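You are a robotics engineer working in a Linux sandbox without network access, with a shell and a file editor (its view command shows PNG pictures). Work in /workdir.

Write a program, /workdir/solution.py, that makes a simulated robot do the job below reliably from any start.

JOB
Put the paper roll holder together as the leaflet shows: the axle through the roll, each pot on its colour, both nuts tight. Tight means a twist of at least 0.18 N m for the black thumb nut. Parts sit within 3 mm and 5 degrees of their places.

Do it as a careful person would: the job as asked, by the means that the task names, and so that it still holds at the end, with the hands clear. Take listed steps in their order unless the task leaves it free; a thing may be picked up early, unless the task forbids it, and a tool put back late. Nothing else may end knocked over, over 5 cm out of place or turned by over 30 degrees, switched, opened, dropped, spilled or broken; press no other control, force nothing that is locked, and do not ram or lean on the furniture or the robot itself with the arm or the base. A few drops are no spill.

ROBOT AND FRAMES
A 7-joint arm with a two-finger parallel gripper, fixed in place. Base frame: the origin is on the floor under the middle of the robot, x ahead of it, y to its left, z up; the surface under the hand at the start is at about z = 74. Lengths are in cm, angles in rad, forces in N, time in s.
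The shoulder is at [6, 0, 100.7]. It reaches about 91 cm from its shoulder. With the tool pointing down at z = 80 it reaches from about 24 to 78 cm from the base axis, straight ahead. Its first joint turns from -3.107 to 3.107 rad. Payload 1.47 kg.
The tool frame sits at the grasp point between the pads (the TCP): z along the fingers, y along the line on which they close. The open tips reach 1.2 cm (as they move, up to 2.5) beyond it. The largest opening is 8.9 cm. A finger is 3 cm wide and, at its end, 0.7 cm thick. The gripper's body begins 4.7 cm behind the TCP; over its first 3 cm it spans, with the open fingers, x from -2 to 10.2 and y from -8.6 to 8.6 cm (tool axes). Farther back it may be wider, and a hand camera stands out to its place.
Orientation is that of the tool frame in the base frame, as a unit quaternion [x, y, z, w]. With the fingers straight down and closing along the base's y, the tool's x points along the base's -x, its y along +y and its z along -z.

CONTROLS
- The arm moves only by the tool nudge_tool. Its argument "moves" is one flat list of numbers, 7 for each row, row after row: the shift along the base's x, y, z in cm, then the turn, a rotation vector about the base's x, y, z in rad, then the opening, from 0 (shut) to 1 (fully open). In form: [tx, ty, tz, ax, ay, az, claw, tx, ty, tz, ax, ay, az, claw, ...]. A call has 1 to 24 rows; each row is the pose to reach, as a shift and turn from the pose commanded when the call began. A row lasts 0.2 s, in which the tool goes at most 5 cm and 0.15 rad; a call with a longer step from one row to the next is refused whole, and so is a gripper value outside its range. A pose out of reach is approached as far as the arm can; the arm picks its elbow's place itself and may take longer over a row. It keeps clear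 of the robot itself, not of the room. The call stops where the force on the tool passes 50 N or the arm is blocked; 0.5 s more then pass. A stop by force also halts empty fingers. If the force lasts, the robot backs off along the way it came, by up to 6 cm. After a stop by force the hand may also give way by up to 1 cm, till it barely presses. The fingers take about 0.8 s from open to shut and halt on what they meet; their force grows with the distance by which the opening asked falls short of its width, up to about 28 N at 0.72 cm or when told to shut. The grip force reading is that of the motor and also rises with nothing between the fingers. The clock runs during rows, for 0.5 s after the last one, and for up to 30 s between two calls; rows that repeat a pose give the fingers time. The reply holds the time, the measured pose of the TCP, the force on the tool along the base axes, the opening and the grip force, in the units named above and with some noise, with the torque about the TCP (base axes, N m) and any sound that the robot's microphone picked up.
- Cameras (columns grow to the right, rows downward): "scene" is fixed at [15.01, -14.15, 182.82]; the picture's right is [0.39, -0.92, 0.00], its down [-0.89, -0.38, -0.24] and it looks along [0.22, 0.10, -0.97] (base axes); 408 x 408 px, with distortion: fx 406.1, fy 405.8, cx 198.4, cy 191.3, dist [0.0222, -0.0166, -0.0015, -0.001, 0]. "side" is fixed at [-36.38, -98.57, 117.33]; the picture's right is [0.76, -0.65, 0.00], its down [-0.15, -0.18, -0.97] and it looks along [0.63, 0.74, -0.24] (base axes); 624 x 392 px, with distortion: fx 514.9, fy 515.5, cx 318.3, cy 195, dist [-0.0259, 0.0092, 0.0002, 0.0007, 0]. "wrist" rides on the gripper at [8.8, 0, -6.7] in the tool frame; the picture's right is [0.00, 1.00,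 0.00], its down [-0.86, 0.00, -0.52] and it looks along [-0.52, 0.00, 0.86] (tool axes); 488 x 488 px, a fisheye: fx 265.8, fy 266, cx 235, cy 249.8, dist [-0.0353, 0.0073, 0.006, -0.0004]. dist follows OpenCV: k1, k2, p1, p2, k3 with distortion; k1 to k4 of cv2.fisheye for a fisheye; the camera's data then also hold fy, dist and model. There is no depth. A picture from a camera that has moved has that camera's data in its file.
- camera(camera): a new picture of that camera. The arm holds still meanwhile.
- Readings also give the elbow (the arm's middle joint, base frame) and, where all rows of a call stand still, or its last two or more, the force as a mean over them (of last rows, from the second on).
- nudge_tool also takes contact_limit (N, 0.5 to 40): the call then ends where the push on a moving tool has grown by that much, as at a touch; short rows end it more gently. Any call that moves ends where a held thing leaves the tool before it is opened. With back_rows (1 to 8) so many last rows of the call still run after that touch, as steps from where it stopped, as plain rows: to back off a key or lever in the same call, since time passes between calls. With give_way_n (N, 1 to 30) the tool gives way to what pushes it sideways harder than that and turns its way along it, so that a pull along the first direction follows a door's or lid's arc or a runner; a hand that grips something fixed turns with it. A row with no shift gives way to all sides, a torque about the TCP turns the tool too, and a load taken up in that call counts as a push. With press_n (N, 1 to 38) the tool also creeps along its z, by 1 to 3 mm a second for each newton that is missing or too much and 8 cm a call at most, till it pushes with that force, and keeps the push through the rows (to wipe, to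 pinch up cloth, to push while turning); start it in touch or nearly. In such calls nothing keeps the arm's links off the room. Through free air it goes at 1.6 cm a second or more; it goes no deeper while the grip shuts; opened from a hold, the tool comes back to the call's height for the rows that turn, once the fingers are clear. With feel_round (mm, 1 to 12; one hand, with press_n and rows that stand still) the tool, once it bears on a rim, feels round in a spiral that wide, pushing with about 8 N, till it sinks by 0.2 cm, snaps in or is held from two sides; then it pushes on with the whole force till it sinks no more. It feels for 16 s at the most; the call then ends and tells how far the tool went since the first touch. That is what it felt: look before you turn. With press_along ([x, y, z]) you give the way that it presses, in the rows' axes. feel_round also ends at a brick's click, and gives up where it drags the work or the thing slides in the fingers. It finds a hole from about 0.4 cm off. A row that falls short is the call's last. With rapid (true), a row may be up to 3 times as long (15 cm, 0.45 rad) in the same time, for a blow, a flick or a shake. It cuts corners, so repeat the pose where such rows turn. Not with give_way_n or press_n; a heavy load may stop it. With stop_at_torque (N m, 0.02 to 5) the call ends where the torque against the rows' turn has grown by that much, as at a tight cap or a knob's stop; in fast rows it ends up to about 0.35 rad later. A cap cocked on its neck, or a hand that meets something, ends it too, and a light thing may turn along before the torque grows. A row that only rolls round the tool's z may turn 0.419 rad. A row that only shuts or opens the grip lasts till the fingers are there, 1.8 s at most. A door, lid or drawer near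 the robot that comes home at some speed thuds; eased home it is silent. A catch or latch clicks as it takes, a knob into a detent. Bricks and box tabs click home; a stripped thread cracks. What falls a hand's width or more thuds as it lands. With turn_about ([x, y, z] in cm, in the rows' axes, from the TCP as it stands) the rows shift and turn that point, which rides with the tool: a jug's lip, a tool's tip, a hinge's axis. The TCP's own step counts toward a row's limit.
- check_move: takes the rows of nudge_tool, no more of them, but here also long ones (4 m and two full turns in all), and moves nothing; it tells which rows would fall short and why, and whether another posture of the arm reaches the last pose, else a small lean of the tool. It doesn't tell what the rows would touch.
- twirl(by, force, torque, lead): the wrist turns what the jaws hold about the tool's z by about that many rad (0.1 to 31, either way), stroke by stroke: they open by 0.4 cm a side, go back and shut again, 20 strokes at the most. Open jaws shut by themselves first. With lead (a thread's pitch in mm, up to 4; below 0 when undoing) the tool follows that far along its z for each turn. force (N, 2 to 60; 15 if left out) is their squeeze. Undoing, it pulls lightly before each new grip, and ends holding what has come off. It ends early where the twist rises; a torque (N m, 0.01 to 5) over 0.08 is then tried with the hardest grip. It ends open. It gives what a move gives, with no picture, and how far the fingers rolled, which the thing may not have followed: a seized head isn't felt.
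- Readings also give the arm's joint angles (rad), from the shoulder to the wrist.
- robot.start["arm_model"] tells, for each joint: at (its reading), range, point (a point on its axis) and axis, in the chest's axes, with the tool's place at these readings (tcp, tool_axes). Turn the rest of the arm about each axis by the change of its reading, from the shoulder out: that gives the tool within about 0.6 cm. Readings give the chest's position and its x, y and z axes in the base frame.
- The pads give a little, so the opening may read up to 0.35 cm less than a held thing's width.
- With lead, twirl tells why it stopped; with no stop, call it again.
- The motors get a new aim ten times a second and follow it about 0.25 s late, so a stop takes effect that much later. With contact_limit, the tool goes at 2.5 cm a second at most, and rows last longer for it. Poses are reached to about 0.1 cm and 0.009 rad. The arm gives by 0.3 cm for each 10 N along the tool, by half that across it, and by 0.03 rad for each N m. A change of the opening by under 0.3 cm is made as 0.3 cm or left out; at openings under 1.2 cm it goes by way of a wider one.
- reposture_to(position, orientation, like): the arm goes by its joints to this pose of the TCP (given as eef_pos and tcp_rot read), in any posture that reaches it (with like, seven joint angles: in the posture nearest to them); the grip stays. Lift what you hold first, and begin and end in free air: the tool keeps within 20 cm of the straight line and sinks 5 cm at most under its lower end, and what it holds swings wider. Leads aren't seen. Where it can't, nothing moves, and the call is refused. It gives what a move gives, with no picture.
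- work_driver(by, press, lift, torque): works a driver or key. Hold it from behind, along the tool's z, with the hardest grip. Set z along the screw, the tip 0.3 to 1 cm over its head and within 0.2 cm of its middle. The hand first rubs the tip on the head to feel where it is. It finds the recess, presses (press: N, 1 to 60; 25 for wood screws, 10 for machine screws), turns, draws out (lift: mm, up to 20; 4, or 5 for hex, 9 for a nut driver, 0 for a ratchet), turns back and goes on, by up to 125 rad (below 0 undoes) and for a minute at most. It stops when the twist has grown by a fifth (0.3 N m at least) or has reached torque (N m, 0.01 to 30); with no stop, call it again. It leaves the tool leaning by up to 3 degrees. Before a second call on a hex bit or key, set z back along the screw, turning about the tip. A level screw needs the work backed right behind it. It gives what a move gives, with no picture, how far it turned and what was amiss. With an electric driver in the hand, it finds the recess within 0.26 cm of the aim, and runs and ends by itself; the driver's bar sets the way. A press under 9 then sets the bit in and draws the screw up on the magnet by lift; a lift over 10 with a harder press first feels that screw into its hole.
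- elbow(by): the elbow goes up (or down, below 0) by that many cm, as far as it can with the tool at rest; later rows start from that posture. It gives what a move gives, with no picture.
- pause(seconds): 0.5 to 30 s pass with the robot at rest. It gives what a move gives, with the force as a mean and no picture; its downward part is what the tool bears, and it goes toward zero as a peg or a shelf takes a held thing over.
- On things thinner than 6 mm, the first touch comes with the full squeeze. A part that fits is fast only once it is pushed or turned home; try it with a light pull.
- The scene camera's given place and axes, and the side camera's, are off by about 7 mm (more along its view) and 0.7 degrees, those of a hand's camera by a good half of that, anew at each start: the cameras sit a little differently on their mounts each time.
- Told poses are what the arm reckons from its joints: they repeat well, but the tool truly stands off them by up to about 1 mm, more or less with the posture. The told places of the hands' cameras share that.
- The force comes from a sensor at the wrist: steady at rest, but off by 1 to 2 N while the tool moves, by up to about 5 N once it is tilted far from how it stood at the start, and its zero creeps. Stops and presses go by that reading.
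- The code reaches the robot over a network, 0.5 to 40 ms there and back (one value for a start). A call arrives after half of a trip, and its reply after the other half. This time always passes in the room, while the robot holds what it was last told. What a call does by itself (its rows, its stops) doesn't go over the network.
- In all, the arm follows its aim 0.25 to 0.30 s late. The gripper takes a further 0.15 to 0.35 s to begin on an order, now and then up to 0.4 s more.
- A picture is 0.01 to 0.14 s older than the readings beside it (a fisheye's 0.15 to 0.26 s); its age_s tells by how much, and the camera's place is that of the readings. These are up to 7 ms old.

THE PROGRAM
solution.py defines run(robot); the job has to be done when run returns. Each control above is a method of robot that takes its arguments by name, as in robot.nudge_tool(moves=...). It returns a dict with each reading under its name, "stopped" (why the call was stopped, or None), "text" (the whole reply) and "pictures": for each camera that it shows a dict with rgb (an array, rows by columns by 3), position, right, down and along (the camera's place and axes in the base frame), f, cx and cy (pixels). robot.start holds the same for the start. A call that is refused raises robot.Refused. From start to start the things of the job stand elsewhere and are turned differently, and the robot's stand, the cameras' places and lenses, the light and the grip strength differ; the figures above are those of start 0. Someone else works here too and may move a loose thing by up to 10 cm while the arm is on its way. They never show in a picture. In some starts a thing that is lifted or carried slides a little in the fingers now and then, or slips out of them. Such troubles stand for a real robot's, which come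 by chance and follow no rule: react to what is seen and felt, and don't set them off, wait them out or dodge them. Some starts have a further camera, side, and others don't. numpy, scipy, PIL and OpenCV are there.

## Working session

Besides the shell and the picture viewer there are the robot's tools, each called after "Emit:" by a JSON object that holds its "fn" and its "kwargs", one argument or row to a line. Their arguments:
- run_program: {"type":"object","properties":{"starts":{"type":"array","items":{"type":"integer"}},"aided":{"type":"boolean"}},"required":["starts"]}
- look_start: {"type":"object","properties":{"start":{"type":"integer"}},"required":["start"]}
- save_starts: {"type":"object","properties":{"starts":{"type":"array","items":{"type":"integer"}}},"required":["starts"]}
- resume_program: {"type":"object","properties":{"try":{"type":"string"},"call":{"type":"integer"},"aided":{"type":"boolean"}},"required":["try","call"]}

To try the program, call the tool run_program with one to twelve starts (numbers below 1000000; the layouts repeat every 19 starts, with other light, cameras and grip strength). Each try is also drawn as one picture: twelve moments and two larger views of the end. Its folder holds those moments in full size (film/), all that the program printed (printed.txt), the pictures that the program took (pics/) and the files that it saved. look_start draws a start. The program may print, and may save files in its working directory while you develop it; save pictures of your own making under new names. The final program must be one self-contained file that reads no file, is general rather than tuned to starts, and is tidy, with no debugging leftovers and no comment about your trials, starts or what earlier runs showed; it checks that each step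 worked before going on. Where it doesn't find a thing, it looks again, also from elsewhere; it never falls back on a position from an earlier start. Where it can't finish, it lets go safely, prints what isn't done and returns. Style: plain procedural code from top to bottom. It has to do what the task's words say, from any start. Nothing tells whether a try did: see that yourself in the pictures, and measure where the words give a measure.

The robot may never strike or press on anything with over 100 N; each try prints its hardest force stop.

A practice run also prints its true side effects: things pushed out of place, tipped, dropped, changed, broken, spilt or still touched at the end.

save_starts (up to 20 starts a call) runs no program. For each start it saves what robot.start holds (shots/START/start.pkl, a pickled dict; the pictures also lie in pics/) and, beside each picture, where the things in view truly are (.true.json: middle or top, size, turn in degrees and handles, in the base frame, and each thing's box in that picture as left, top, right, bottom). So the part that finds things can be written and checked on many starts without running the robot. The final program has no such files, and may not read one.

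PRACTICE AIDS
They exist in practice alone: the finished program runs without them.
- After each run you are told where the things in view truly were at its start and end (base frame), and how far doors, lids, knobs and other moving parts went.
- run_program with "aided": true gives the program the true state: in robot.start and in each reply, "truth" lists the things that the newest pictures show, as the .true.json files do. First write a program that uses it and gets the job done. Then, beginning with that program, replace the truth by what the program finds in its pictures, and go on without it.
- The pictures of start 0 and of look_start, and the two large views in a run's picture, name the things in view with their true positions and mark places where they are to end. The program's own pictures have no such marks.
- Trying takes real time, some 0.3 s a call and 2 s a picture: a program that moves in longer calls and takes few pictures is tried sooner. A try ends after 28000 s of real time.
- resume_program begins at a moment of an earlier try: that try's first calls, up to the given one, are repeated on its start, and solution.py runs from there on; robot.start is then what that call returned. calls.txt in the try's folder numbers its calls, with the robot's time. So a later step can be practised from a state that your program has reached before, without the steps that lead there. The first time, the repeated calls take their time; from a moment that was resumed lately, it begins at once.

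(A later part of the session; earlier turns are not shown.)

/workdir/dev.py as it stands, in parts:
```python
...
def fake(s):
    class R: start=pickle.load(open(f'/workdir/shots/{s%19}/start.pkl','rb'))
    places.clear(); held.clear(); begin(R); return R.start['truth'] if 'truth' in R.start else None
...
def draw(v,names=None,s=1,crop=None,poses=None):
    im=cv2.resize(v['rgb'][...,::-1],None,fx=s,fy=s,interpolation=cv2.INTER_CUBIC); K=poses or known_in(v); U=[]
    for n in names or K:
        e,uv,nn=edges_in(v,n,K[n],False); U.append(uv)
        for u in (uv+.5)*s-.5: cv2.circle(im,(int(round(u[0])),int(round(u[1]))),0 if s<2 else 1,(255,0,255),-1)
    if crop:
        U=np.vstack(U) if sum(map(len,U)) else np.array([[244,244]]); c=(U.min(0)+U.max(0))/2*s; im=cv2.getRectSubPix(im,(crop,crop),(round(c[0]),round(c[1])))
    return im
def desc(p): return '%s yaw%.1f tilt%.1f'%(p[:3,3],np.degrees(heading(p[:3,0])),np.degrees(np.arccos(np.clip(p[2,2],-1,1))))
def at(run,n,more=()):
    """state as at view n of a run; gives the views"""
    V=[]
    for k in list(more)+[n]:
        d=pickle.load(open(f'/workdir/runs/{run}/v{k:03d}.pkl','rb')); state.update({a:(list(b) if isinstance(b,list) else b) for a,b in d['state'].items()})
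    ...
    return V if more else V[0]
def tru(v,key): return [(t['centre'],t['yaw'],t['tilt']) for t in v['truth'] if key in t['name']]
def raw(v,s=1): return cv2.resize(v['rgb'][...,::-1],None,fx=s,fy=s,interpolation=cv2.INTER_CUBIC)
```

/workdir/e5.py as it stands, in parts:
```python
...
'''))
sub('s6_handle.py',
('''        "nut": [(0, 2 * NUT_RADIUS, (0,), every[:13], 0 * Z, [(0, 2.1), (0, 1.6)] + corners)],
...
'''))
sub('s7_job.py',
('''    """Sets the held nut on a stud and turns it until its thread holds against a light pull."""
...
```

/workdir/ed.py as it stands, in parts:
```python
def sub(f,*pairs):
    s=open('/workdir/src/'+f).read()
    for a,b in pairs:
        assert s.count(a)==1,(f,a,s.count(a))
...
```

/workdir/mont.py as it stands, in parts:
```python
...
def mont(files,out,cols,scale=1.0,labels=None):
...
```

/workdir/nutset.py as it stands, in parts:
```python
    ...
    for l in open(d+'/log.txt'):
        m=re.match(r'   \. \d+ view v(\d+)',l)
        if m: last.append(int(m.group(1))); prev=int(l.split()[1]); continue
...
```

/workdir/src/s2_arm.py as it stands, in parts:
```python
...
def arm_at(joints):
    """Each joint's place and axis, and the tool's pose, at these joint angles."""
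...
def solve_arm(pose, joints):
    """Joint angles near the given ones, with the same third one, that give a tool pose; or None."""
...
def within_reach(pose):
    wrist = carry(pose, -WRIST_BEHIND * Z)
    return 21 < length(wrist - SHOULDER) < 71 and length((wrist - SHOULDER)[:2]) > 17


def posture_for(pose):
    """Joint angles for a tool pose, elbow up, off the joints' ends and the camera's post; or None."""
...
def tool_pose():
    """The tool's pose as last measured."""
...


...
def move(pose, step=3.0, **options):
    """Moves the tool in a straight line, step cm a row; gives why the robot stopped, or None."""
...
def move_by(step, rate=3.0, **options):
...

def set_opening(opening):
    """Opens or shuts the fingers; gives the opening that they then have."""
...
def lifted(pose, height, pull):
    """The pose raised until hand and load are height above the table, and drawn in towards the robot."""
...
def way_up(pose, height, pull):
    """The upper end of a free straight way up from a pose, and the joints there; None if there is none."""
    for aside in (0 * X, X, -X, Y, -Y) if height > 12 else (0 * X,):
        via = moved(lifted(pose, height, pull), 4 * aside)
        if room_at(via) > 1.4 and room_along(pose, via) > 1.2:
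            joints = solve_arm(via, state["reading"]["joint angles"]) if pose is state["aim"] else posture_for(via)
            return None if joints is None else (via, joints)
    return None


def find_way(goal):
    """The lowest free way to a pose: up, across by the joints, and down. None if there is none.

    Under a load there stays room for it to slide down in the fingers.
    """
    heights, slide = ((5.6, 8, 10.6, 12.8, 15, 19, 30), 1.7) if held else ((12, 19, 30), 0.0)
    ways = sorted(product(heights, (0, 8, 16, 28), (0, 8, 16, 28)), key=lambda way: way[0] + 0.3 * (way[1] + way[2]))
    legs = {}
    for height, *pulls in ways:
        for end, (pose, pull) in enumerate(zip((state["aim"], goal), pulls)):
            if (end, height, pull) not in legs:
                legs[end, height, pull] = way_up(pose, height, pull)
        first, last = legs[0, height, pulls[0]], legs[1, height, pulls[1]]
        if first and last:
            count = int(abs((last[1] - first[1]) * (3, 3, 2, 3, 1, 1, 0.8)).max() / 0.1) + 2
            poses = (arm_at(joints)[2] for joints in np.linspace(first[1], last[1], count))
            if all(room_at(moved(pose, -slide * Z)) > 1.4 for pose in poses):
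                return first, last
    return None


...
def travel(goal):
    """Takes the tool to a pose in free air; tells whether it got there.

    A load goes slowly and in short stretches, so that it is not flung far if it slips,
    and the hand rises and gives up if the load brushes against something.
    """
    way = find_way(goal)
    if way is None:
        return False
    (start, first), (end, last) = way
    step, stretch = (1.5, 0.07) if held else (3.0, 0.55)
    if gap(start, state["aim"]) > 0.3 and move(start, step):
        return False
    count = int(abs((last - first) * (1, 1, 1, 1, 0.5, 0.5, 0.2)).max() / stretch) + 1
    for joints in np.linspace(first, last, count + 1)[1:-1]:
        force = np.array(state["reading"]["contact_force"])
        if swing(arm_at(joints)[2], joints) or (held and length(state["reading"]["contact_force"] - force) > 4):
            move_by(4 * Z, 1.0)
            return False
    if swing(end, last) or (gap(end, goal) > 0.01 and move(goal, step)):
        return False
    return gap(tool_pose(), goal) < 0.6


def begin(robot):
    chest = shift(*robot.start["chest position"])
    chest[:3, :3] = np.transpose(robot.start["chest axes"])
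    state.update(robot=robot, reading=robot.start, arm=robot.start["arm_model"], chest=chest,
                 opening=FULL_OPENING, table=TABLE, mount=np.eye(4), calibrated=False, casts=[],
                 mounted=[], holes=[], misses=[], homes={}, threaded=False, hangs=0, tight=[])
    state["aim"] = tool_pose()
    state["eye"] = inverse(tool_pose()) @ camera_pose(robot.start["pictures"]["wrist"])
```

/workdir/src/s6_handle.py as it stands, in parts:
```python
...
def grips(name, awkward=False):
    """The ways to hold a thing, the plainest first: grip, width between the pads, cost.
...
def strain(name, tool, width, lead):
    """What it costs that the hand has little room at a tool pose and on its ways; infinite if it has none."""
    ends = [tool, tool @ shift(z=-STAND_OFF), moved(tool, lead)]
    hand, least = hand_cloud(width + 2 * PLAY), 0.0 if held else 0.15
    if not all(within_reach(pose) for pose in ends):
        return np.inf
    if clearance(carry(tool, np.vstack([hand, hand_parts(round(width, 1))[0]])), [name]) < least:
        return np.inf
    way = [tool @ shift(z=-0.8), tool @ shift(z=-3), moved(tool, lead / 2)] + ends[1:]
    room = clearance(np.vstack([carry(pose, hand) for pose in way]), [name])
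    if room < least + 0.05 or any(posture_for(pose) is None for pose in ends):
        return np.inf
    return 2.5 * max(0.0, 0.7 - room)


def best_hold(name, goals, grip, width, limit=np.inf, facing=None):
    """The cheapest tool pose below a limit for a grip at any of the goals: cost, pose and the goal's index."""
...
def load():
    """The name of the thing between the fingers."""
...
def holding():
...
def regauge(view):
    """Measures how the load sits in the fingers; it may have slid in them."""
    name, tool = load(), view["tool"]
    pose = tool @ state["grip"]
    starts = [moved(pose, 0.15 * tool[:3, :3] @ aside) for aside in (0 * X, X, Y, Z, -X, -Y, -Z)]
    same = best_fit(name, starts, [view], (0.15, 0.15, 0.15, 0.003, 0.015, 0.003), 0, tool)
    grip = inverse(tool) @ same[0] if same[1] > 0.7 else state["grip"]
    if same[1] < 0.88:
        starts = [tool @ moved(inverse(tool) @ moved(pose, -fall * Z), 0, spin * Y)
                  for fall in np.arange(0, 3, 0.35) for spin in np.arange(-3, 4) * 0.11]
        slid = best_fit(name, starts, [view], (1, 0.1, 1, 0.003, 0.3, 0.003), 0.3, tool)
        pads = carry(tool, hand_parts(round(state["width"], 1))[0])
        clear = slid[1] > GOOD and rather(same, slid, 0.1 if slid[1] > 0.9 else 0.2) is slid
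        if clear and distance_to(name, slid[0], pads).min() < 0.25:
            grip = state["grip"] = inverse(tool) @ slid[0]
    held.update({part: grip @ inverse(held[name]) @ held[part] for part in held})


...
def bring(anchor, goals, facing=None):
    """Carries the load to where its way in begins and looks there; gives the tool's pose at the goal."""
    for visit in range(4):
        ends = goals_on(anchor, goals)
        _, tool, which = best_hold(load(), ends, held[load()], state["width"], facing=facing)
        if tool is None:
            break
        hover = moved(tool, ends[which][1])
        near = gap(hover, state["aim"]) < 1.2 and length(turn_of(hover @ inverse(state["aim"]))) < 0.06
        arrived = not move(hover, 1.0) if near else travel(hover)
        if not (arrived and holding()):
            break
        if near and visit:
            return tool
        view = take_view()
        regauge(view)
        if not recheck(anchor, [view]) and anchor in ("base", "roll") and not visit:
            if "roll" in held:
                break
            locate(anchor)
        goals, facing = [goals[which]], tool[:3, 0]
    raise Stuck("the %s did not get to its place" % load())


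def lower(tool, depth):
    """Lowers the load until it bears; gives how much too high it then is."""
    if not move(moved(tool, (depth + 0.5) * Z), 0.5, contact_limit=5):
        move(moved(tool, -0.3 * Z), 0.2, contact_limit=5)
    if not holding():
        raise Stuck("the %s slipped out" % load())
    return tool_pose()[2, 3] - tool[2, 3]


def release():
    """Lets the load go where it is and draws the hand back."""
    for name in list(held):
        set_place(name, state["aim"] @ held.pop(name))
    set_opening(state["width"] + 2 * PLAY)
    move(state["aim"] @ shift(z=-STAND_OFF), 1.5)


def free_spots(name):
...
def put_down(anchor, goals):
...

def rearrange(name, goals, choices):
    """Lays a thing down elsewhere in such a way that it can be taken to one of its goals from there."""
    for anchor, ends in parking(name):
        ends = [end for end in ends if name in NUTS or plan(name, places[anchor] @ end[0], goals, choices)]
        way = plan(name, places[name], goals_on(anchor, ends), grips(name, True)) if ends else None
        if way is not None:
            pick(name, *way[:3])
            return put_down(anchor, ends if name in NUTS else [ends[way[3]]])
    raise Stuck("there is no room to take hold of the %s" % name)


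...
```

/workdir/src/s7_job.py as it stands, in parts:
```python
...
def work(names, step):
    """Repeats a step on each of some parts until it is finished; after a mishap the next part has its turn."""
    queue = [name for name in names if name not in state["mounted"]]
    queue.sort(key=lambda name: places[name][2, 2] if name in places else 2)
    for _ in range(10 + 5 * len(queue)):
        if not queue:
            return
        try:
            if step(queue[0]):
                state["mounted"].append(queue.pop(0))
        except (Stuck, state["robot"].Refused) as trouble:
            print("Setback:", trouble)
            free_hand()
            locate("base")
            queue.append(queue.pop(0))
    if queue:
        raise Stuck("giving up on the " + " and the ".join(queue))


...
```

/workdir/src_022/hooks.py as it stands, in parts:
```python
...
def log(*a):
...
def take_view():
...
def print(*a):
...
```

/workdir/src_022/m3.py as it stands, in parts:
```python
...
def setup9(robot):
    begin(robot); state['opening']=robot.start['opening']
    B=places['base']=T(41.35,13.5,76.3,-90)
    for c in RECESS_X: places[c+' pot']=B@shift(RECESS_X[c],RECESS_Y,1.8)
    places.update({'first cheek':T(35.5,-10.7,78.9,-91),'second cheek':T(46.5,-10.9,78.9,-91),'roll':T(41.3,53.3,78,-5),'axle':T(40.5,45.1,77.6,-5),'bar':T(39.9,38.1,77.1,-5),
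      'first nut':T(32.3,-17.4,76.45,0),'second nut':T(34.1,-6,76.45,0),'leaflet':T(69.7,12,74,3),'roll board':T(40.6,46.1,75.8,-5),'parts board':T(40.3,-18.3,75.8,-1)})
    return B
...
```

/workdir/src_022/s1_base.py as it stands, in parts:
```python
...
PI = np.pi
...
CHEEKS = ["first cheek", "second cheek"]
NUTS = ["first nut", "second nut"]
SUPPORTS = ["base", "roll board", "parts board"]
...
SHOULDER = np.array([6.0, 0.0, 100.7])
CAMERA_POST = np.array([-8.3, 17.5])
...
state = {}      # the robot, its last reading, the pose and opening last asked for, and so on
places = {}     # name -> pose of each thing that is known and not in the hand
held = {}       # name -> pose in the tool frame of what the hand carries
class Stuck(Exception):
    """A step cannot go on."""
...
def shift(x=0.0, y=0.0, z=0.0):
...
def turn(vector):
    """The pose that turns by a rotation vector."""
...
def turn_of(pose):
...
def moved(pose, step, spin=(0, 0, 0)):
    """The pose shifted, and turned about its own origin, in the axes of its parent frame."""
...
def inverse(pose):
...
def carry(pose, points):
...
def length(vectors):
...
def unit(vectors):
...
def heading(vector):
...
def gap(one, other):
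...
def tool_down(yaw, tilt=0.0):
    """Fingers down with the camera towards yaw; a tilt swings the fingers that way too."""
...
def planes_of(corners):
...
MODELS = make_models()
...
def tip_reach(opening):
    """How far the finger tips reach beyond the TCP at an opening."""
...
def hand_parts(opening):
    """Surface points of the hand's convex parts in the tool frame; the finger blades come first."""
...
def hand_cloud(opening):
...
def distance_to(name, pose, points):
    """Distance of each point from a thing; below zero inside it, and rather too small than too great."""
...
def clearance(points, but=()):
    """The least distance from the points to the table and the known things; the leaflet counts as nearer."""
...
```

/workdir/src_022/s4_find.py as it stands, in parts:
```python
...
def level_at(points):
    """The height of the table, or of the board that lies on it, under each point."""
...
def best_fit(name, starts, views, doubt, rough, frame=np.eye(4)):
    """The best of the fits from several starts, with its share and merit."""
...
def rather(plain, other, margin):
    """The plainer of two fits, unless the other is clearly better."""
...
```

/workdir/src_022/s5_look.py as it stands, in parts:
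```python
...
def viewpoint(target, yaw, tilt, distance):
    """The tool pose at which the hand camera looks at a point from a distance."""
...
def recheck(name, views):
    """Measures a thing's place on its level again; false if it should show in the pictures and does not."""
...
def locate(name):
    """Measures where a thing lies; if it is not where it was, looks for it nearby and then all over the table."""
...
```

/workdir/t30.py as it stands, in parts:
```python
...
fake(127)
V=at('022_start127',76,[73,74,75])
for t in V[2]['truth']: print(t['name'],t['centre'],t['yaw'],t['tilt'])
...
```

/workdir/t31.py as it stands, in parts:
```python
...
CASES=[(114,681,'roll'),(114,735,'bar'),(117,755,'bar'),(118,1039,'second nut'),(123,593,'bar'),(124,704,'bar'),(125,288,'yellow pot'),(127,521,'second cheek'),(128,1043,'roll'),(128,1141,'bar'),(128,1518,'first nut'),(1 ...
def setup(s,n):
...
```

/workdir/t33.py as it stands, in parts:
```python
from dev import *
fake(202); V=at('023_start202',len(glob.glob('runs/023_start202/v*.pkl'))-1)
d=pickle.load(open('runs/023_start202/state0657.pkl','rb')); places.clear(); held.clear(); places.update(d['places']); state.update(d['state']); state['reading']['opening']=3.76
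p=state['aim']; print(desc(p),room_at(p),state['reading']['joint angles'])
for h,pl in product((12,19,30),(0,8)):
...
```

```bash
cd /workdir && grep -v '^   \. ' runs/023_start209/log.txt | sed -n '/first cheek slipped/,/DONE first cheek/p' | cut -c1-130 | grep -v recheck | head -24; cat > t34.py <<'E'
from dev import *
import re
L=open('runs/023_start209/log.txt').read()
k=int(re.findall(r'view v(\d+)',L[L.index('first cheek did not get'):])[0])
fake(209); V=at('023_start209',k,[k-1]); ims=[draw(v,['first cheek']) for v in V]
fake(201)
for k in (128,129):
    v=at('023_start201',k); print(state['reading']['joint angles'],state['reading']['contact_force'],state['reading']['moment']); ims.append(raw(v))
mont(ims,'o.png',4,0.6)
E
python3 t34.py; grep -A12 'first nut did not get' runs/023_start201/log.txt | cut -c1-130
```

```text
[390 t601 c161] PRINT Setback: the first cheek slipped out of the fingers
[390 t601 c161] free_hand
[397 t610 c161] measure base True 0.95 [41.44 14.22 76.29] yaw-2.4 tilt0.1 
[397 t610 c161] ==== STEP second cheek
[407 t621 c177] measure second cheek False 0.22 [36.53 -2.52 76.79] yaw-58.4 tilt0.1
[428 t692 c216] measure second cheek True 0.73 [40.03 -5.34 75.8 ] yaw-89.0 tilt79.9 
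[428 t692 c217] rearrange second cheek
[428 t692 c226] pick second cheek 5.6 [ 1.13 -0.    2.95] [41.15 -7.09 78.18] hd115 lean20
[441 t724 c227]  regauge second cheek [ 1.12 -0.02  2.92] 
[459 t742 c228]  regauge second cheek [ 1.05 -0.04  2.94] 
[460 t743 c228] brought second cheek [ 31.39 -30.62  82.51] hd-61 lean60
[462 t747 c228] lower short 0.17
[462 t747 c228] release
[464 t750 c228] ==== STEP second cheek
[473 t760 c230] measure second cheek True 0.83 [ 30.48 -28.88  80.2 ] yaw119.0 tilt0.0 
[473 t760 c230] pick second cheek 1.6 [ 0. -0.  1.] [ 30.48 -28.88  81.2 ] hd29 lean0
[485 t774 c230]  regauge second cheek [-0.08  0.01  1.01] 
[505 t794 c232]   slid? 0.80 1.00
[505 t794 c232]  regauge second cheek [-0.04  0.01  1.47] 
[506 t796 c232] brought second cheek [53.49 13.75 80.53] hd88 lean0
[508 t799 c232] lower short 1.37
[509 t802 c232] sink True
[509 t802 c232] release
[511 t805 c232] ==== STEP second cheek
[0.278, 0.066, -0.314, 2.679, -0.735, -0.169, 0.56] [0.4, -2.0, 1.1] [0.24, 0.16, 0.21]
[-0.147, -0.133, 0.318, 2.627, 0.297, 0.185, -0.274] [0.0, -1.7, 0.7] [0.23, 0.08, 0.17]
[977 t1336 c201] PRINT Setback: the first nut did not get to its place
[977 t1336 c201] free_hand
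   . 979 view v129
[979 t1337 c201]  regauge first nut [-0.03  0.05  2.14] 
   . 980 reposture_to  t1338 [51.91  7.19 88.14] F[ 0.  -1.9  0.7] M[0.25 0.06 0.15] w2.76 j-0.25 
   . 981 reposture_to  t1339 [52.27  7.84 87.44] F[-0.2 -1.6  0.6] M[0.22 0.02 0.11] w2.76 j-0.21 
   . 982 reposture_to  t1340 [52.55  8.29 86.84] F[ 0.2 -1.8  0.7] M[0.25 0.06 0.11] w2.76 j-0.17 
   . 983 reposture_to  t1341 [52.69  8.54 86.18] F[ 0.1 -1.8  0.6] M[0.26 0.03 0.08] w2.76 j-0.15 
   . 984 reposture_to  t1342 [52.73  8.5  85.49] F[-0.3 -1.5  1.1] M[ 0.2  -0.02  0.05] w2.76 j-0.13 
   . 985 reposture_to  t1343 [52.71  8.41 84.86] F[-0.2 -1.4  1.3] M[ 0.2  -0.02  0.02] w2.76 j-0.10 
   . 986 reposture_to  t1344 [52.81  8.06 84.31] F[ 0.2 -1.6  0.9] M[0.23 0.01 0.01] w2.76 j-0.07 
   . 987 reposture_to  t1344 [52.66  7.56 83.82] F[ 0.  -1.7  0.9] M[ 0.25 -0.03 -0.01] w2.76 j-0.06 
   . 988 reposture_to  t1345 [52.56  6.96 83.37] F[-0.1 -1.5  0.7] M[ 0.21 -0.07 -0.02] w2.76 j-0.02 
```

View /workdir/o.png

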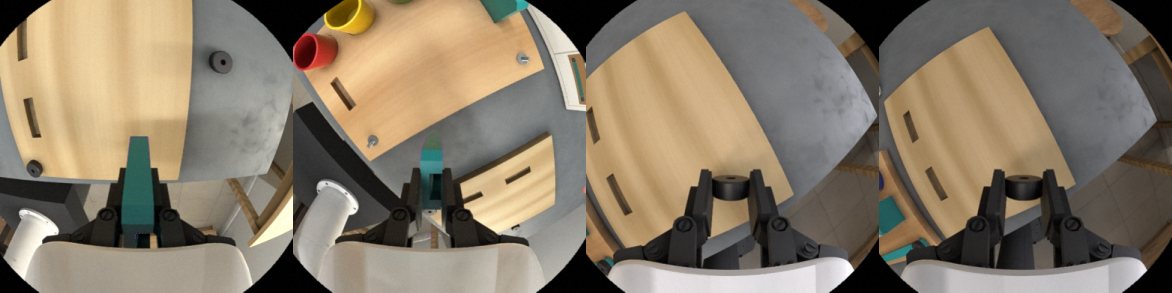

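```bash
cd /workdir && grep -A5 'first cheek did not get' runs/023_start209/log.txt | cut -c1-130; python3 - <<'E'
from ed import sub
sub('s2_arm.py',
('''    return 21 < length(wrist - SHOULDER) < 71 and length((wrist - SHOULDER)[:2]) > 17
''','''    far_enough = length((wrist - SHOULDER)[:2]) > 17 and length(wrist[:2] - CAMERA_POST) > 14
    return far_enough and 21 < length(wrist - SHOULDER) < 71
'''),
('''            joints = solve_arm(via, state["reading"]["joint angles"]) if pose is state["aim"] else posture_for(via)
            return None if joints is None else (via, joints)
''','''            joints = solve_arm(via, state["reading"]["joint angles"]) if pose is state["aim"] else None
            joints = posture_for(via) if joints is None else joints
            return None if joints is None or (pull and not within_reach(via)) else (via, joints)
'''),
('''    Under a load there stays room for it to slide down in the fingers.
''','''    Under a load there stays room for it to slide down in the fingers. After a way has failed, high ones come first.
'''),
('''    ways = sorted(product(heights, (0, 8, 16, 28), (0, 8, 16, 28)), key=lambda way: way[0] + 0.3 * (way[1] + way[2]))
''','''    ways = sorted(product(heights, (0, 8, 16, 28), (0, 8, 16, 28)),
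                  key=lambda way: way[0] + 0.6 * (way[1] + way[2]) + 20 * (state["balked"] and way[0] < 15))
'''),
('''    step, stretch = (1.5, 0.07) if held else (3.0, 0.55)
''','''    step, stretch = (2.0, 0.14) if held else (3.0, 0.55)
    state["balked"] = True
'''),
('''    return gap(tool_pose(), goal) < 0.6
''','''    state["balked"] = gap(tool_pose(), goal) > 0.6
    return not state["balked"]
'''),
('''calibrated=False, casts=[],''','''calibrated=False, casts=[], balked=False,'''),
)
sub('s6_handle.py',
('''    for visit in range(4):
        ends''','''    looks = 0
    for _ in range(5):
        ends'''),
('''        if not (arrived and holding()):
            break
        if near and visit:
            return tool
        view = take_view()
        regauge(view)
        if not recheck(anchor, [view]) and anchor in ("base", "roll") and not visit:
            if "roll" in held:
                break
            locate(anchor)
        goals, facing = [goals[which]], tool[:3, 0]
''','''        if not holding():
            break
        if arrived and near and looks:
            return tool
        view = take_view()
        regauge(view)
        if arrived:
            if not recheck(anchor, [view]) and anchor in ("base", "roll") and not looks:
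                if "roll" in held:
                    break
                locate(anchor)
            goals, facing, looks = [goals[which]], tool[:3, 0], looks + 1
'''),
('''                  for fall in np.arange(0, 3, 0.35) for spin''','''                  for fall in np.arange(0, 5.5 if name in CHEEKS else 3, 0.35) for spin'''),
)
E
cat > t35.py <<'E'
from dev import *
import re
L=open('runs/023_start209/log.txt').read()
k=int(re.findall(r'view v(\d+)',L[L.index('first cheek did not get'):])[0])
fake(209); v=at('023_start209',k); n=load(); print(held[n][:3,3]); t0=time.time(); regauge(v); print(held[n][:3,3],np.degrees(turn_of(held[n]@inverse(pickle.load(open(v['file'],'rb'))['held'][n]))),time.time()-t0)
im=draw(v,[n],2,400)
fake(127); v=at('022_start127',76); regauge(v); print(held[load()][:3,3])
# singular wrist
fake(202); V=at('023_start202',len(glob.glob('runs/023_start202/v*.pkl'))-1)
d=pickle.load(open('runs/023_start202/state0657.pkl','rb')); places.clear(); held.clear(); places.update(d['places']); state.update(d['state']); state['reading']['opening']=3.76
p=state['aim']; j=np.array(state['reading']['joint angles'])
for j5 in (0.65,0.9,1.2,1.4):
    q=j.copy(); q[4]=j5; q[6]=-0.56-(j5-0.65); q[5]=-0.1
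    state['reading']['joint angles']=q
    print(j5,solve_arm(lifted(p,12,0),q),find_way(viewpoint(places['second nut'][:3,3],0,0,20)) is not None)
cv2.imwrite('o.png',im)
E
python3 t35.py
```

```text
[599 t936 c262] PRINT Setback: the first cheek did not get to its place
[599 t936 c262] free_hand
   . 601 view v093
[601 t937 c263]   slid? 0.55 0.59
[601 t937 c263]  regauge first cheek [ 0. -0.  1.] 
   . 602 reposture_to  t939 [37.78 -0.03 89.32] F[-0.1 -0.4  0. ] M[ 0.05 -0.03 -0.01] w1.64 j-0.84 
[-0.06  0.01  1.01]
[ 0. -0.  1.] [-0.06  0.36  0.  ] 2.2719428539276123
[ 0. -0.  1.]
0.65 [-0.16 -0.24  0.49  2.74  0.62  0.11 -0.5 ] True
0.9 [-0.16 -0.24  0.49  2.74  0.62  0.11 -0.5 ] True
1.2 [-0.16 -0.24  0.49  2.74  0.61  0.11 -0.49] True
1.4 [-0.16 -0.24  0.49  2.74  0.62  0.11 -0.5 ] True
```

```bash
cd /workdir && cat > t35.py <<'E'
from dev import *
import dev,re
from scipy.optimize import least_squares
fake(202); V=at('023_start202',len(glob.glob('runs/023_start202/v*.pkl'))-1)
d=pickle.load(open('runs/023_start202/state0657.pkl','rb')); places.clear(); held.clear(); places.update(d['places']); state.update(d['state']); state['reading']['opening']=3.76
p=state['aim']; j=np.array(state['reading']['joint angles'])
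def f(q):
    t=arm_at(np.r_[q,-1.12])[2]; return np.r_[(t-p)[:3,3]/30,turn_of(t@inverse(p))]
q=np.r_[least_squares(f,j[:6]).x,-1.12]; print(q); state['reading']['joint angles']=q
for h,pl in product((12,19,30),(0,8)): print(h,pl,solve_arm(lifted(p,h,pl),q))
print(find_way(viewpoint(places['second nut'][:3,3],0,0,20)))
L=open('runs/023_start209/log.txt').read()
fake(209); v=at('023_start209',93); n=load(); print(state['reading']['opening'])
ims=[draw(v,[n],2,300)]
for dz in (2.5,3.5,4.5):
    g=moved(state['grip'],dz*Z); r=best_fit(n,[v['tool']@moved(g,a*X,s*Y) for a in (-1,0,1) for s in (-.2,0,.2)],[v],(1,.3,1,.1,.3,.1),0.5,v['tool']); g=inverse(v['tool'])@r[0]; print(g[:3,3],np.degrees(turn_of(g@inverse(state['grip']))),r[1:]); ims.append(draw(v,[n],2,300,{n:r[0]}))
mont(ims,'o.png',4)
E
python3 t35.py
```

```text
[-1.   -0.06  1.45  2.65  1.32 -0.05 -1.12]
12 0 None
12 8 None
19 0 None
19 8 None
30 0 None
30 8 None
((array([[ 0.84,  0.25,  0.48, 47.87],
       [ 0.21, -0.97,  0.13,  9.59],
       [ 0.5 , -0.  , -0.87, 88.82],
       [ 0.  ,  0.  ,  0.  ,  1.  ]]), array([ 0.24, -0.23,  0.  ,  2.78,  0.1 ,  0.07, -0.11])), (array([[ 1.  ,  0.  ,  0.  , 53.96],
       [ 0.  , -1.  , -0.  , 10.81],
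       [ 0.  ,  0.  , -1.  , 88.38],
       [ 0.  ,  0.  ,  0.  ,  1.  ]]), array([0.22, 0.17, 0.  , 2.08, 0.  , 0.89, 0.22])))
1.64
[-0.4   0.21  4.05] [ -1.72 -10.88  -2.93] (np.float64(0.7048676010401244), np.float64(32.877920534176035))
[-0.49  0.19  4.2 ] [ -1.7  -10.61  -2.38] (np.float64(0.725429097341534), np.float64(35.530353557057886))
[-0.77  0.15  5.48] [ -1.97 -14.97  -0.46] (np.float64(0.9010129175940655), np.float64(63.59282138076324))
```

View /workdir/o.png

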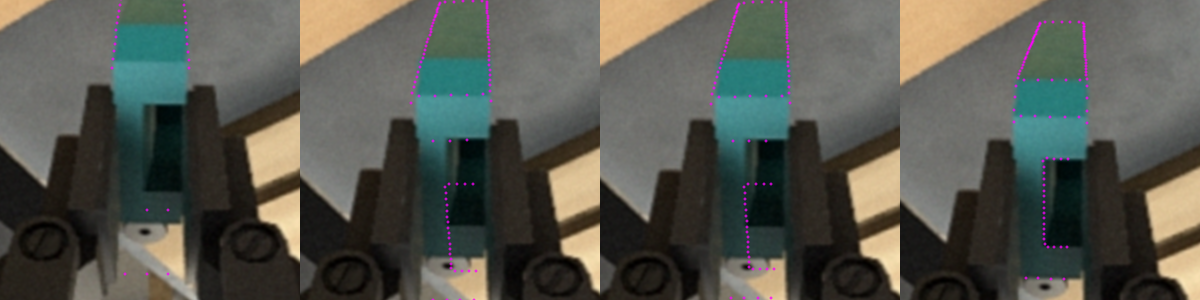

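```bash
cd /workdir && python3 - <<'E'
from ed import sub
sub('s2_arm.py',
('''    way = find_way(goal)
    if way is None:
        return False
    (start, first), (end, last) = way
    step, stretch = (2.0, 0.14) if held else (3.0, 0.55)
    state["balked"] = True
    if gap(start, state["aim"]) > 0.3 and move(start, step):
        return False
''','''    step, stretch = (2.0, 0.14) if held else (3.0, 0.55)
    for _ in range(3):
        way = find_way(goal)
        if way is None:
            return False
        (start, first), (end, last) = way
        state["balked"] = True
        if gap(start, state["aim"]) > 0.3 and move(start, step):
            return False
        if abs(first - state["reading"]["joint angles"]).max() < 0.4:
            break
'''),
)
sub('s6_handle.py',
('''    """What it costs that the hand has little room at a tool pose and on its ways; infinite if it has none."""''',
'''    """What little room or a nearly straight wrist costs at a tool pose and on its ways; infinite if it won't do."""'''),
('''    if room < least + 0.05 or any(posture_for(pose) is None for pose in ends):
        return np.inf
    return 2.5 * max(0.0, 0.7 - room)
''','''    postures = [posture_for(pose) for pose in ends] if room > least + 0.05 else [None]
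    if any(joints is None for joints in postures):
        return np.inf
    return 2.5 * max(0.0, 0.7 - room) + 2 * max(0.0, 0.25 - min(abs(joints[5]) for joints in postures))
'''),
)
E
cat t11.py; cat > t36.py <<'E'
from dev import *
fake(209); v=at('023_start209',93); name=load(); tool=v['tool']; pose=tool@state['grip']
starts = [tool @ moved(inverse(tool) @ moved(pose, -fall * Z), 0, spin * Y) for fall in np.arange(0, 5.5, 0.35) for spin in np.arange(-3, 4) * 0.11]
for doubt,rough in (((1, 0.1, 1, 0.003, 0.3, 0.003),0.3),((1, 0.1, 1, 0.003, 0.3, 0.003),0.6),((1, 0.15, 1, 0.02, 0.3, 0.003),0.3),((1, 0.15, 1, 0.02, 0.3, 0.003),0.6)):
    r=best_fit(name,starts,[v],doubt,rough,tool); g=inverse(tool)@r[0]; print(g[:3,3],np.degrees(turn_of(g@inverse(state['grip']))),r[1:],distance_to(name,r[0],carry(tool,hand_parts(1.6)[0])).min())
print(state['grip'][:3,3],state['width'])
E
python3 t36.py
```

```text
# replays measures and regauges of logged runs
from t4 import *
import re
import dev
def tpos(v,n,p):
    t=near_truth(v['truth'] or [],n,p); return np.array(t['centre']) if t else np.full(3,np.nan)
what=sys.argv[1]; kinds=sys.argv[2].split(',')
for run in sys.argv[3:]:
    last=[]; cnt={}
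    for l in open(f'runs/{run}/log.txt'):
        m=re.match(r'   \. \d+ view v(\d+)',l)
        if m: last.append(int(m.group(1))); continue
        m=re.search(r'\] measure (.*?) (True|False) (\S+) \[(.*?)\]',l)
        if m and 'm' in what and kind_of(m.group(1)) in kinds:
            n=m.group(1); cnt[n]=cnt.get(n,0)+1
            if cnt[n]>6: continue
            V=at(run,last[-1],last[-2:-1]); g=places.get(n,shift(*map(float,m.group(4).split()))); t0=time.time()
            import dev; dev.look_at=lambda t,c,*a:V if c>1 else []; R=[]; o=dev.rather; dev.rather=lambda *a:(R.append(o(*a)),R[-1])[1]; ok=measure(n,g); dev.rather=o; r=(places[n] if ok else None,R[-1][1])
            print(run,last[-1],'%-12s'%n,'was',m.group(3),np.array(list(map(float,m.group(4).split())))-tpos(V[1],n,g),'now %.2f'%r[1],*((r[0][:3,3]-tpos(V[1],n,r[0]),'tilt%.0f'%np.degrees(np.arccos(r[0][2,2].clip(-1,1)))) if r[0] is not None else ()),'%.1fs'%(time.time()-t0),flush=True)
        m=re.search(r'\]  regauge (.*?) \[',l)
        if m and 'r' in what and kind_of(m.group(1)) in kinds:
            n=m.group(1); cnt['r'+n]=cnt.get('r'+n,0)+1
            if cnt['r'+n]>6: continue
            v=at(run,last[-1]); state['grip']=held[n].copy(); before=held[n].copy(); R=[]; import dev; o=dev.best_fit; dev.best_fit=lambda *a:(R.append(o(*a)),R[-1])[1]; regauge(v); dev.best_fit=o; same,slid=(R+[None])[:2]; e=lambda p:(p[:3,3]-tpos(v,n,p))@v['tool'][:3,:3]
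            print(run,last[-1],'held %-12s'%n,e(v['tool']@before),'same %.2f'%same[1],e(same[0]),*(('slid %.2f'%slid[1],e(slid[0])) if slid else ()),'SLID' if abs(state['grip']-before).max()>1e-6 else '',flush=True)
[-0.46  0.09  4.87] [ -0.02 -15.87   0.  ] (np.float64(0.6338442201000235), np.float64(25.922035034103317)) -0.08534749335458192
[-0.77  0.09  5.48] [ -0.06 -14.93   0.  ] (np.float64(0.6887304185536638), np.float64(33.660989016066594)) -0.08446828066852707
[-0.5   0.11  4.93] [ -1.45 -15.89   0.24] (np.float64(0.7733504003054499), np.float64(44.622355242152075)) -0.05109294214066229
[-0.77  0.11  5.48] [ -1.65 -14.94   0.24] (np.float64(0.889548764239997), np.float64(60.65772946511958)) -0.02015396420165705
[-0. -0.  1.] 1.6
```

```bash
cd /workdir && python3 - <<'E'
from ed import sub
sub('s6_handle.py',
('''        pads = carry(tool, hand_parts(round(state["width"], 1))[0])
''','''        if name in CHEEKS and 0 < slid[1] < 0.8:
            slid = rather(slid, best_fit(name, slid[:1], [view], (1, 0.2, 1, 0.03, 0.3, 0.02), 0.7, tool), 0.15)
        pads = carry(tool, hand_parts(round(state["width"], 1))[0])
'''))
E
cat > t36.py <<'E'
from dev import *
fake(209); v=at('023_start209',93); name=load(); g0=state['grip']; regauge(v); g=held[name]; print(g[:3,3],np.degrees(turn_of(g@inverse(g0))))
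E
python3 t36.py; export OMP_NUM_THREADS=1; python3 t11.py r cheek $(ls runs | grep '^02[012]_') 2>&1 | grep slid | cut -c1-170 | head -40
```

```text
[-0.77  0.14  5.48] [ -1.84 -14.97  -0.44]
020_start59 58 held second cheek [-0.01  0.09 -0.09] same 0.87 [-0.06  0.15 -0.18] slid 0.82 [-0.1   0.15 -0.04] 
020_start79 44 held first cheek  [-0.13 -0.01 -0.05] same 0.86 [-0.13  0.   -0.02] slid 0.86 [-0.18  0.   -0.01] 
020_start81 45 held second cheek [-0.18 -0.02  0.04] same 0.87 [-0.16 -0.02  0.07] slid 0.87 [-0.18 -0.01  0.1 ] 
020_start81 52 held first cheek  [-0.1   0.02 -0.  ] same 0.86 [-0.12  0.04 -0.02] slid 0.85 [-0.2   0.04  0.08] 
020_start88 53 held first cheek  [-0.02  0.03  0.05] same 0.88 [-0.01  0.06  0.08] slid 0.88 [-0.02  0.05  0.09] 
021_start111 53 held second cheek [-0.09  0.09 -0.02] same 0.88 [-0.08  0.08 -0.04] slid 0.90 [0.04 0.08 0.17] 
021_start111 54 held second cheek [ 0.01  0.01 -0.41] same 0.87 [ 0.11 -0.01 -0.46] slid 0.81 [ 0.11 -0.01  0.19] 
021_start111 61 held first cheek  [-0.09  0.12 -0.09] same 0.85 [-0.09  0.08 -0.01] slid 0.85 [0.08 0.08 0.38] 
021_start112 68 held first cheek  [-0.06  0.06 -0.57] same 0.77 [ 0.02  0.08 -0.34] slid 0.91 [-0.05  0.08 -0.1 ] SLID
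021_start112 69 held first cheek  [-0.42  0.1  -2.21] same 0.52 [-0.38  0.1  -2.4 ] slid 0.99 [ 0.03  0.09 -0.03] SLID
021_start112 70 held first cheek  [ 0.59  0.08 -2.56] same 0.46 [ 0.62  0.08 -2.42] slid 0.97 [ 0.1   0.1  -0.09] SLID
021_start113 70 held second cheek [-0.21 -0.   -0.41] same 0.71 [-0.13  0.01 -0.2 ] slid 0.94 [-0.14 -0.    0.02] SLID
022_start114 62 held second cheek [-0.08  0.01 -3.21] same 0.66 [-0.15  0.   -3.32] slid 1.00 [-0.05  0.01 -0.02] SLID
022_start117 59 held second cheek [-0.09  0.02 -2.84] same 0.65 [-0.04  0.05 -2.67] slid 0.96 [-0.02  0.04 -0.08] SLID
022_start122 89 held second cheek [-0.17  0.1  -2.84] same 0.68 [-0.2   0.09 -2.79] slid 0.92 [-0.2   0.1   0.04] SLID
022_start125 95 held second cheek [ 1.35  0.04 -0.94] same 0.41 [ 1.38  0.2  -0.9 ] slid 0.81 [-0.6   0.05  0.12] SLID
022_start125 97 held second cheek [-0.51 -0.01  0.12] same 0.86 [-0.43  0.01  0.06] slid 0.86 [0.21 0.01 0.86] 
022_start125 111 held first cheek  [-0.08  0.05 -0.28] same 0.66 [-0.06  0.07 -0.12] slid 0.89 [-0.03  0.07  0.01] SLID
022_start127 76 held second cheek [-1.46 -1.15 -3.83] same 0.36 [-1.65 -1.14 -3.86] slid 0.49 [-1.12 -1.11 -3.84] 
022_start127 77 held second cheek [-1.48 -1.44 -3.96] same 0.33 [-1.48 -1.4  -4.1 ] slid 0.52 [-1.16 -1.4  -4.76] 
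022_start127 78 held second cheek [-1.49 -1.56 -4.28] same 0.26 [-1.54 -1.52 -4.35] slid 0.45 [-1.4  -1.55 -0.  ] 
022_start128 84 held second cheek [-0.45  0.1  -3.78] same 0.39 [-0.49 -0.03 -3.72] slid 0.58 [0.8  0.14 0.2 ] 
022_start128 85 held second cheek [-0.09  0.09 -3.95] same 0.76 [-0.03  0.07 -3.94] slid 0.76 [-0.11  0.07 -2.82] 
022_start129 85 held second cheek [-0.13  0.12 -2.85] same 0.64 [-0.01  0.11 -2.83] slid 0.98 [-0.12  0.12 -0.04] SLID
```

```bash
cd /workdir && grep -v '^   \. ' runs/022_start128/log.txt | awk '/pick second cheek/{c++} c>=1' | head -24 | cut -c1-140; cat > t36.py <<'E'
from dev import *
fake(128); ims=[]
for k in (84,85):
    v=at('022_start128',k); name=load(); tool=v['tool']; pose=tool@held[name]; print(tru(v,'cheek'),state['reading']['opening'],held[name][:3,3],state['grip'][:3,3])
    starts = [tool @ moved(inverse(tool) @ moved(pose, -fall * Z), 0, spin * Y) for fall in np.arange(0, 5.5, 0.35) for spin in np.arange(-3, 4) * 0.11]
    R=[best_fit(name,[s],[v],(1, 0.1, 1, 0.003, 0.3, 0.003),0.3,tool) for s in starts]; R=[r for r in R if r[0] is not None]
    for key in (1,2):
        r=max(R,key=lambda r:r[key]); g=inverse(tool)@r[0]; print(g[:3,3],np.degrees(turn_of(g@inverse(held[name]))),r[1:],desc(r[0])); ims.append(draw(v,[name],2,300,{name:r[0]}))
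mont(ims,'o.png',4)
E
python3 t36.py
```

```text
[516 t745 c173] pick second cheek 1.6 [ 0. -0.  1.] [ 40.17 -30.98  79.94] hd178 lean0
[529 t768 c174]  regauge second cheek [-0.05  0.02  0.93] ERR[0.15 0.01 0.1 ] y-92.0 t0
[536 t776 c174] DROP second cheek [ 43.66 -17.25  84.33] hd-46 lean0
[539 t780 c174] PRINT Setback: the second cheek was dropped
[539 t780 c174] free_hand
[552 t790 c175]   slid? 0.39 0.66
[552 t790 c175]  regauge second cheek [0.29 0.04 0.74] ERR[-0.17  0.05  3.97] y28.0 t70
[552 t790 c175]  recheck parts board False [ 44.9  -38.66  75.82] yaw177.9 tilt0.0 ERR[ 2.4  13.04  0.92] y-90.0 t0
[563 t800 c177]   slid? 0.76 0.76
[563 t800 c177]  regauge second cheek [0.35 0.02 0.75] ERR[ 0.5  -1.08  3.76] y28.0 t88
[563 t800 c177]  recheck parts board False [ 44.9  -38.66  75.82] yaw177.9 tilt0.0 ERR[ 2.4  13.04  0.92] y-90.0 t0
[564 t802 c177] brought second cheek [ 41.62 -45.45  80.99] hd-62 lean18
[565 t804 c177] lower short 2.21
[565 t804 c177] release
[576 t818 c177] measure base True 0.95 [43.79 -0.87 76.3 ] yaw-90.8 tilt0.1 ERR[-0.01  0.03  0.2 ] y-91.0 t0
[576 t818 c177] ==== STEP second cheek
[583 t829 c178]  recheck parts board False [ 44.9  -38.66  75.82] yaw177.9 tilt0.0 ERR[ 2.4  13.04  0.92] y-90.0 t0
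[583 t829 c187] measure second cheek True 0.91 [ 41.11 -44.43  78.63] yaw27.7 tilt89.9 ERR[ 0.01 -0.03  0.03] y28.0 t90
[583 t829 c187] rearrange second cheek
[583 t829 c195] pick second cheek 1.6 [-1. -0.  0.] [ 41.58 -45.31  78.63] hd-62 lean0
[595 t857 c195]  regauge second cheek [-0.98  0.03 -0.02] ERR[-0.07  0.    0.01] y28.0 t90
[603 t865 c195]  regauge second cheek [-0.84  0.03 -0.17] ERR[0.06 0.02 0.25] y118.0 t90
[603 t865 c195]  recheck parts board False [ 44.9  -38.66  75.82] yaw177.9 tilt0.0 ERR[ 2.4  13.04  0.92] y-90.0 t0
[604 t866 c195] brought second cheek [ 42.38 -45.12  78.5 ] hd28 lean0
[([42.1, -46.0, 79.8], 28.0, 70), ([43.9, 11.1, 79.1], -91.0, 0)] 1.6 [-0.05  0.02  0.93] [ 0. -0.  1.]
[0.3  0.05 0.39] [-0.01 13.16  0.  ] (np.float64(0.6425014716535238), np.float64(8.662566224408568)) [ 41.92 -45.96  84.12] yaw27.7 tilt13.4
[1.19 0.06 4.91] [-0.07  6.41  0.01] (np.float64(0.580447470298082), np.float64(16.82772366845257)) [ 42.35 -46.78  79.61] yaw27.7 tilt6.7
[([41.2, -44.5, 79.4], 28.0, 88), ([43.9, 11.1, 79.1], -91.0, 0)] 1.6 [0.29 0.04 0.74] [0.29 0.04 0.74]
[0.31 0.01 0.7 ] [ 0.    4.34 -0.  ] (np.float64(0.794338110714434), np.float64(15.83955309286397)) [ 41.7  -45.56  83.22] yaw28.0 tilt4.3
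[0.27 0.01 1.88] [-0.    8.63  0.  ] (np.float64(0.7615815382721463), np.float64(31.46973536548677)) [ 41.51 -45.2   82.11] yaw28.0 tilt8.6
```

View /workdir/o.png

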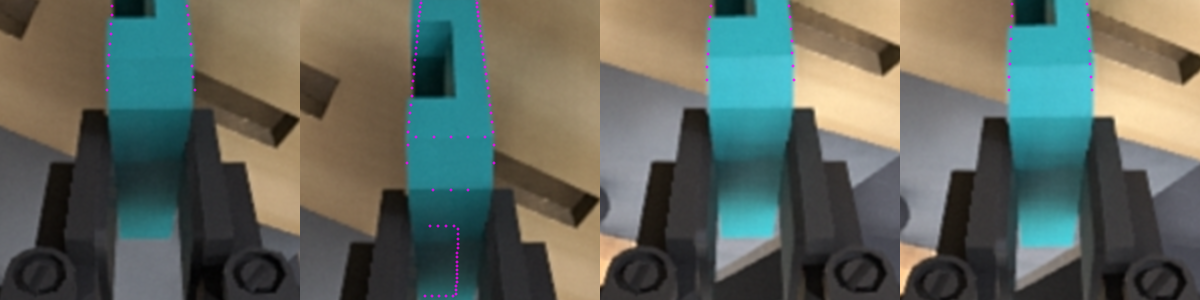

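```bash
cd /workdir && python3 - <<'E'
from ed import sub
sub('s6_handle.py',
('''def rearrange(name, goals, choices):
    """Lays a thing down elsewhere in such a way that it can be taken to one of its goals from there."""
''','''def ways_out(name):
    """Steps that slide a thing into the open without taking it off its surface, the best first."""
    middle, cloud = places[name][:3, 3], carry(places[name], MODELS[name]["cloud"])
    floor = cloud[:, 2].min()
    others = [other for other in places if other != name and not (other in SUPPORTS and places[other][2, 3] < floor + 0.5)]
    area = planes_of(np.vstack([carry(pose, MODELS[other]["corners"])[:, :2] for other, pose in places.items()]))
    best = {}
    for yaw in heading(places["base"][:3, 0]) + np.arange(24) * PI / 12:
        for distance in range(1, 15):
            step = distance * turn(yaw * Z)[:3, 0]
            rooms = {other: distance_to(other, places[other], cloud + step).min() for other in others}
            outside = (area[:, :2] @ (middle + step)[:2] + area[:, 2]).max() > 0
            if min(rooms.values()) < -0.35 or outside or level_at((middle + step)[None])[0] < floor - 0.5:
                break
            merit = min(4, rooms.get("leaflet", 9) - 2, *rooms.values()) - 0.1 * distance
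            if distance > 1 and merit > best.get(yaw, (-0.5,))[0]:
                best[yaw] = (merit, step)
    return [step for _, step in sorted(best.values(), key=lambda entry: -entry[0])]


def shove(name):
    """Slides a thing that the fingers cannot get round into the open, with their shut tips."""
    pose, cloud = places[name], carry(places[name], MODELS[name]["cloud"])
    heights = [z for z in cloud[:, 2].min() + np.array([0.4, 1.2, 2.1, 2.6]) if z < cloud[:, 2].max() - 0.3]
    for step, z, quarter, tilt in product(ways_out(name), heights, (0, 2, 1, 3), (0, 0.4, -0.4)):
        way = unit(step)
        behind = pose[:3, 3] - (((pose[:3, 3] - cloud) @ way).max() + 2) * way
        tool = shift(*behind[:2], z) @ tool_down(heading(way) + quarter * PI / 2, tilt) @ shift(z=-tip_reach(0))
        clear = distance_to(name, pose, carry(tool, hand_cloud(0))).min() > 0.3
        if clear and all(strain(name, moved(tool, share * (step + way)), 0, 5 * Z) < np.inf for share in (0, 0.5, 1)):
            set_opening(0)
            if travel(moved(tool, 5 * Z)) and not move(tool, 0.5, contact_limit=5):
                move_by(step + way, 0.5, contact_limit=5)
                places[name] = moved(pose, (state["aim"] - tool)[:3, 3] - way)
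                move_by(-0.4 * way)
            return move_by(6 * Z)
    raise Stuck("there is no room to take hold of the %s" % name)


def rearrange(name, goals, choices):
    """Lays a thing down elsewhere in such a way that it can be taken to one of its goals from there."""
'''),
('''            return put_down(anchor, ends if name in NUTS else [ends[way[3]]])
    raise Stuck("there is no room to take hold of the %s" % name)
''','''            return put_down(anchor, ends if name in NUTS else [ends[way[3]]])
    return shove(name)
'''))
sub('s7_job.py',('range(10 + 5 * len(queue))','range(10 + 6 * len(queue))'))
E
cat > t37.py <<'E'
from t31 import *
import dev
def tr(g): print('   tool',g[:3,3],'hd %.0f lean %.0f'%(np.degrees(heading(g[:3,0])),np.degrees(np.arccos(-g[2,2]))),end=''); state['aim']=g; return True
def mv(p,*a,**k): state['aim']=p
dev.travel=tr; dev.set_opening=lambda o:0; dev.move=mv
for s,n,name in [CASES[i] for i in (1,2,3,4,6,7,8,10,11,15)]+[(129,515,'first cheek')]:
    setup(s,n); t0=time.time(); p=places[name].copy(); print(s,name,len(ways_out(name)),end='')
    try:
        shove(name); print(' step',(places[name]-p)[:3,3],'grips after',sum(best_hold(name,[(places[name],5*Z)],g,w)[1] is not None for g,w,c in grips(name)[::3]),end='')
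    except Stuck: print(' STUCK',end='')
    print(' %.0fs'%(time.time()-t0),flush=True)
E
OMP_NUM_THREADS=1 python3 t37.py
```

```text
114 bar 0 STUCK 0s
117 bar 9   tool [37.83 14.76 84.07] hd 104 lean 0 step [-1.47  5.82  0.  ] grips after 0 0s
118 second nut 10 STUCK 1s
123 bar 4   tool [24.48 30.62 81.82] hd 0 lean 0 step [2.   0.01 0.  ] grips after 0 0s
125 yellow pot 19   tool [70.96 15.44 83.89] hd 58 lean 23 step [2.67 4.23 0.  ] grips after 4 1s
127 second cheek 1   tool [ 51.32 -16.62  83.6 ] hd -5 lean 0 step [-1.99  0.18  0.  ] grips after 0 0s
128 roll 0 STUCK 0s
128 first nut 11 STUCK 1s
129 green pot 4 STUCK 1s
130 bar 0 STUCK 0s
129 first cheek 1 STUCK 0s
```

```bash
cd /workdir && python3 - <<'E'
import re
s=open('src/s6_handle.py').read()
a=s.index('def ways_out'); b=s.index('def rearrange')
s=s[:a]+'''def ways_out(name):
    """Steps that slide a thing into the open without taking it off its surface, the best first."""
    middle, cloud = places[name][:3, 3], carry(places[name], MODELS[name]["cloud"])
    floor = cloud[:, 2].min()
    others = [other for other in places if other != name and (other not in SUPPORTS or places[other][2, 3] > floor + 0.5)]
    overlap = np.array([min(0.0, distance_to(other, places[other], cloud).min()) for other in others])
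    area = planes_of(np.vstack([carry(pose, MODELS[other]["corners"])[:, :2] for other, pose in places.items()]))
    best = {}
    for yaw in heading(places["base"][:3, 0]) + np.arange(48) * PI / 24:
        for distance in range(1, 17):
            step = distance * turn(yaw * Z)[:3, 0]
            rooms = np.array([distance_to(other, places[other], cloud + step).min() for other in others])
            outside = (area[:, :2] @ (middle + step)[:2] + area[:, 2]).max() > 1
            if (rooms - overlap).min() < -0.35 or outside or level_at((middle + step)[None])[0] < floor - 0.5:
                break
            merit = min(4, (rooms - [2 * (other == "leaflet") for other in others]).min()) - 0.1 * distance
            if distance > 2 and merit > best.get(yaw, (-np.inf,))[0]:
                best[yaw] = (merit, step)
    return [step for _, step in sorted(best.values(), key=lambda entry: -entry[0])]


def shove(name):
    """Slides a thing that the fingers cannot get round into the open, with their shut tips."""
    pose, hand = places[name], hand_cloud(0)
    floor = carry(pose, MODELS[name]["cloud"])[:, 2].min()
    for step, rise, quarter, tilt in product(ways_out(name), (0.4, 2.1, 2.6), (0, 2, 1, 3), (0, 0.4, -0.4)):
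        way = unit(step)
        tool = shift(*pose[:2, 3], floor + rise) @ tool_down(heading(way) + quarter * PI / 2, tilt) @ shift(z=-tip_reach(0))
        if distance_to(name, pose, carry(tool, hand)).min() > -0.2:
            continue
        while distance_to(name, pose, carry(tool, hand)).min() < 0.5:
            tool = moved(tool, -0.3 * way)
        poses = [moved(tool, offset) for offset in (5 * Z, 0 * Z, step / 3, 2 * step / 3, step + 0.6 * way)]
        if all(clearance(carry(one, hand), [name]) > 0.2 and posture_for(one) is not None for one in poses):
            set_opening(0)
            if travel(poses[0]) and not move(tool, 0.5, contact_limit=5):
                move(poses[-1], 0.5, contact_limit=5)
                places[name] = moved(pose, (state["aim"] - tool)[:3, 3] - 0.6 * way)
                move_by(-0.4 * way)
            return move_by(6 * Z)
    raise Stuck("there is no room to take hold of the %s" % name)


'''+s[b:]
open('src/s6_handle.py','w').write(s)
E
OMP_NUM_THREADS=1 python3 t37.py
```

```text
114 bar 40   tool [54.83 31.73 84.48] hd 170 lean 23 step [-2.96  0.51  0.  ] grips after 0 2s
117 bar 14   tool [37.06 17.82 84.07] hd 104 lean 0 step [-1.47  5.82  0.  ] grips after 0 0s
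118 second nut 26 STUCK 6s
123 bar 7   tool [24.42 32.73 81.82] hd -7 lean 0 step [ 2.98 -0.38  0.  ] grips after 0 1s
125 yellow pot 33   tool [69.93 16.73 83.89] hd 43 lean 23 step [3.67 3.39 0.  ] grips after 4 1s
127 second cheek 7   tool [ 51.42 -16.63  83.6 ] hd -5 lean 0 step [-2.99  0.27  0.  ] grips after 0 1s
128 roll 6   tool [ 59.93 -16.92  83.35] hd 82 lean 23 step [0.43 2.97 0.  ] grips after 0 6s
128 first nut 13 STUCK 2s
129 green pot 6 STUCK 3s
130 bar 0 STUCK 0s
129 first cheek 9   tool [ 58.1  -18.11  83.7 ] hd 140 lean 0 step [-2.3   1.93  0.  ] grips after 0 1s
```

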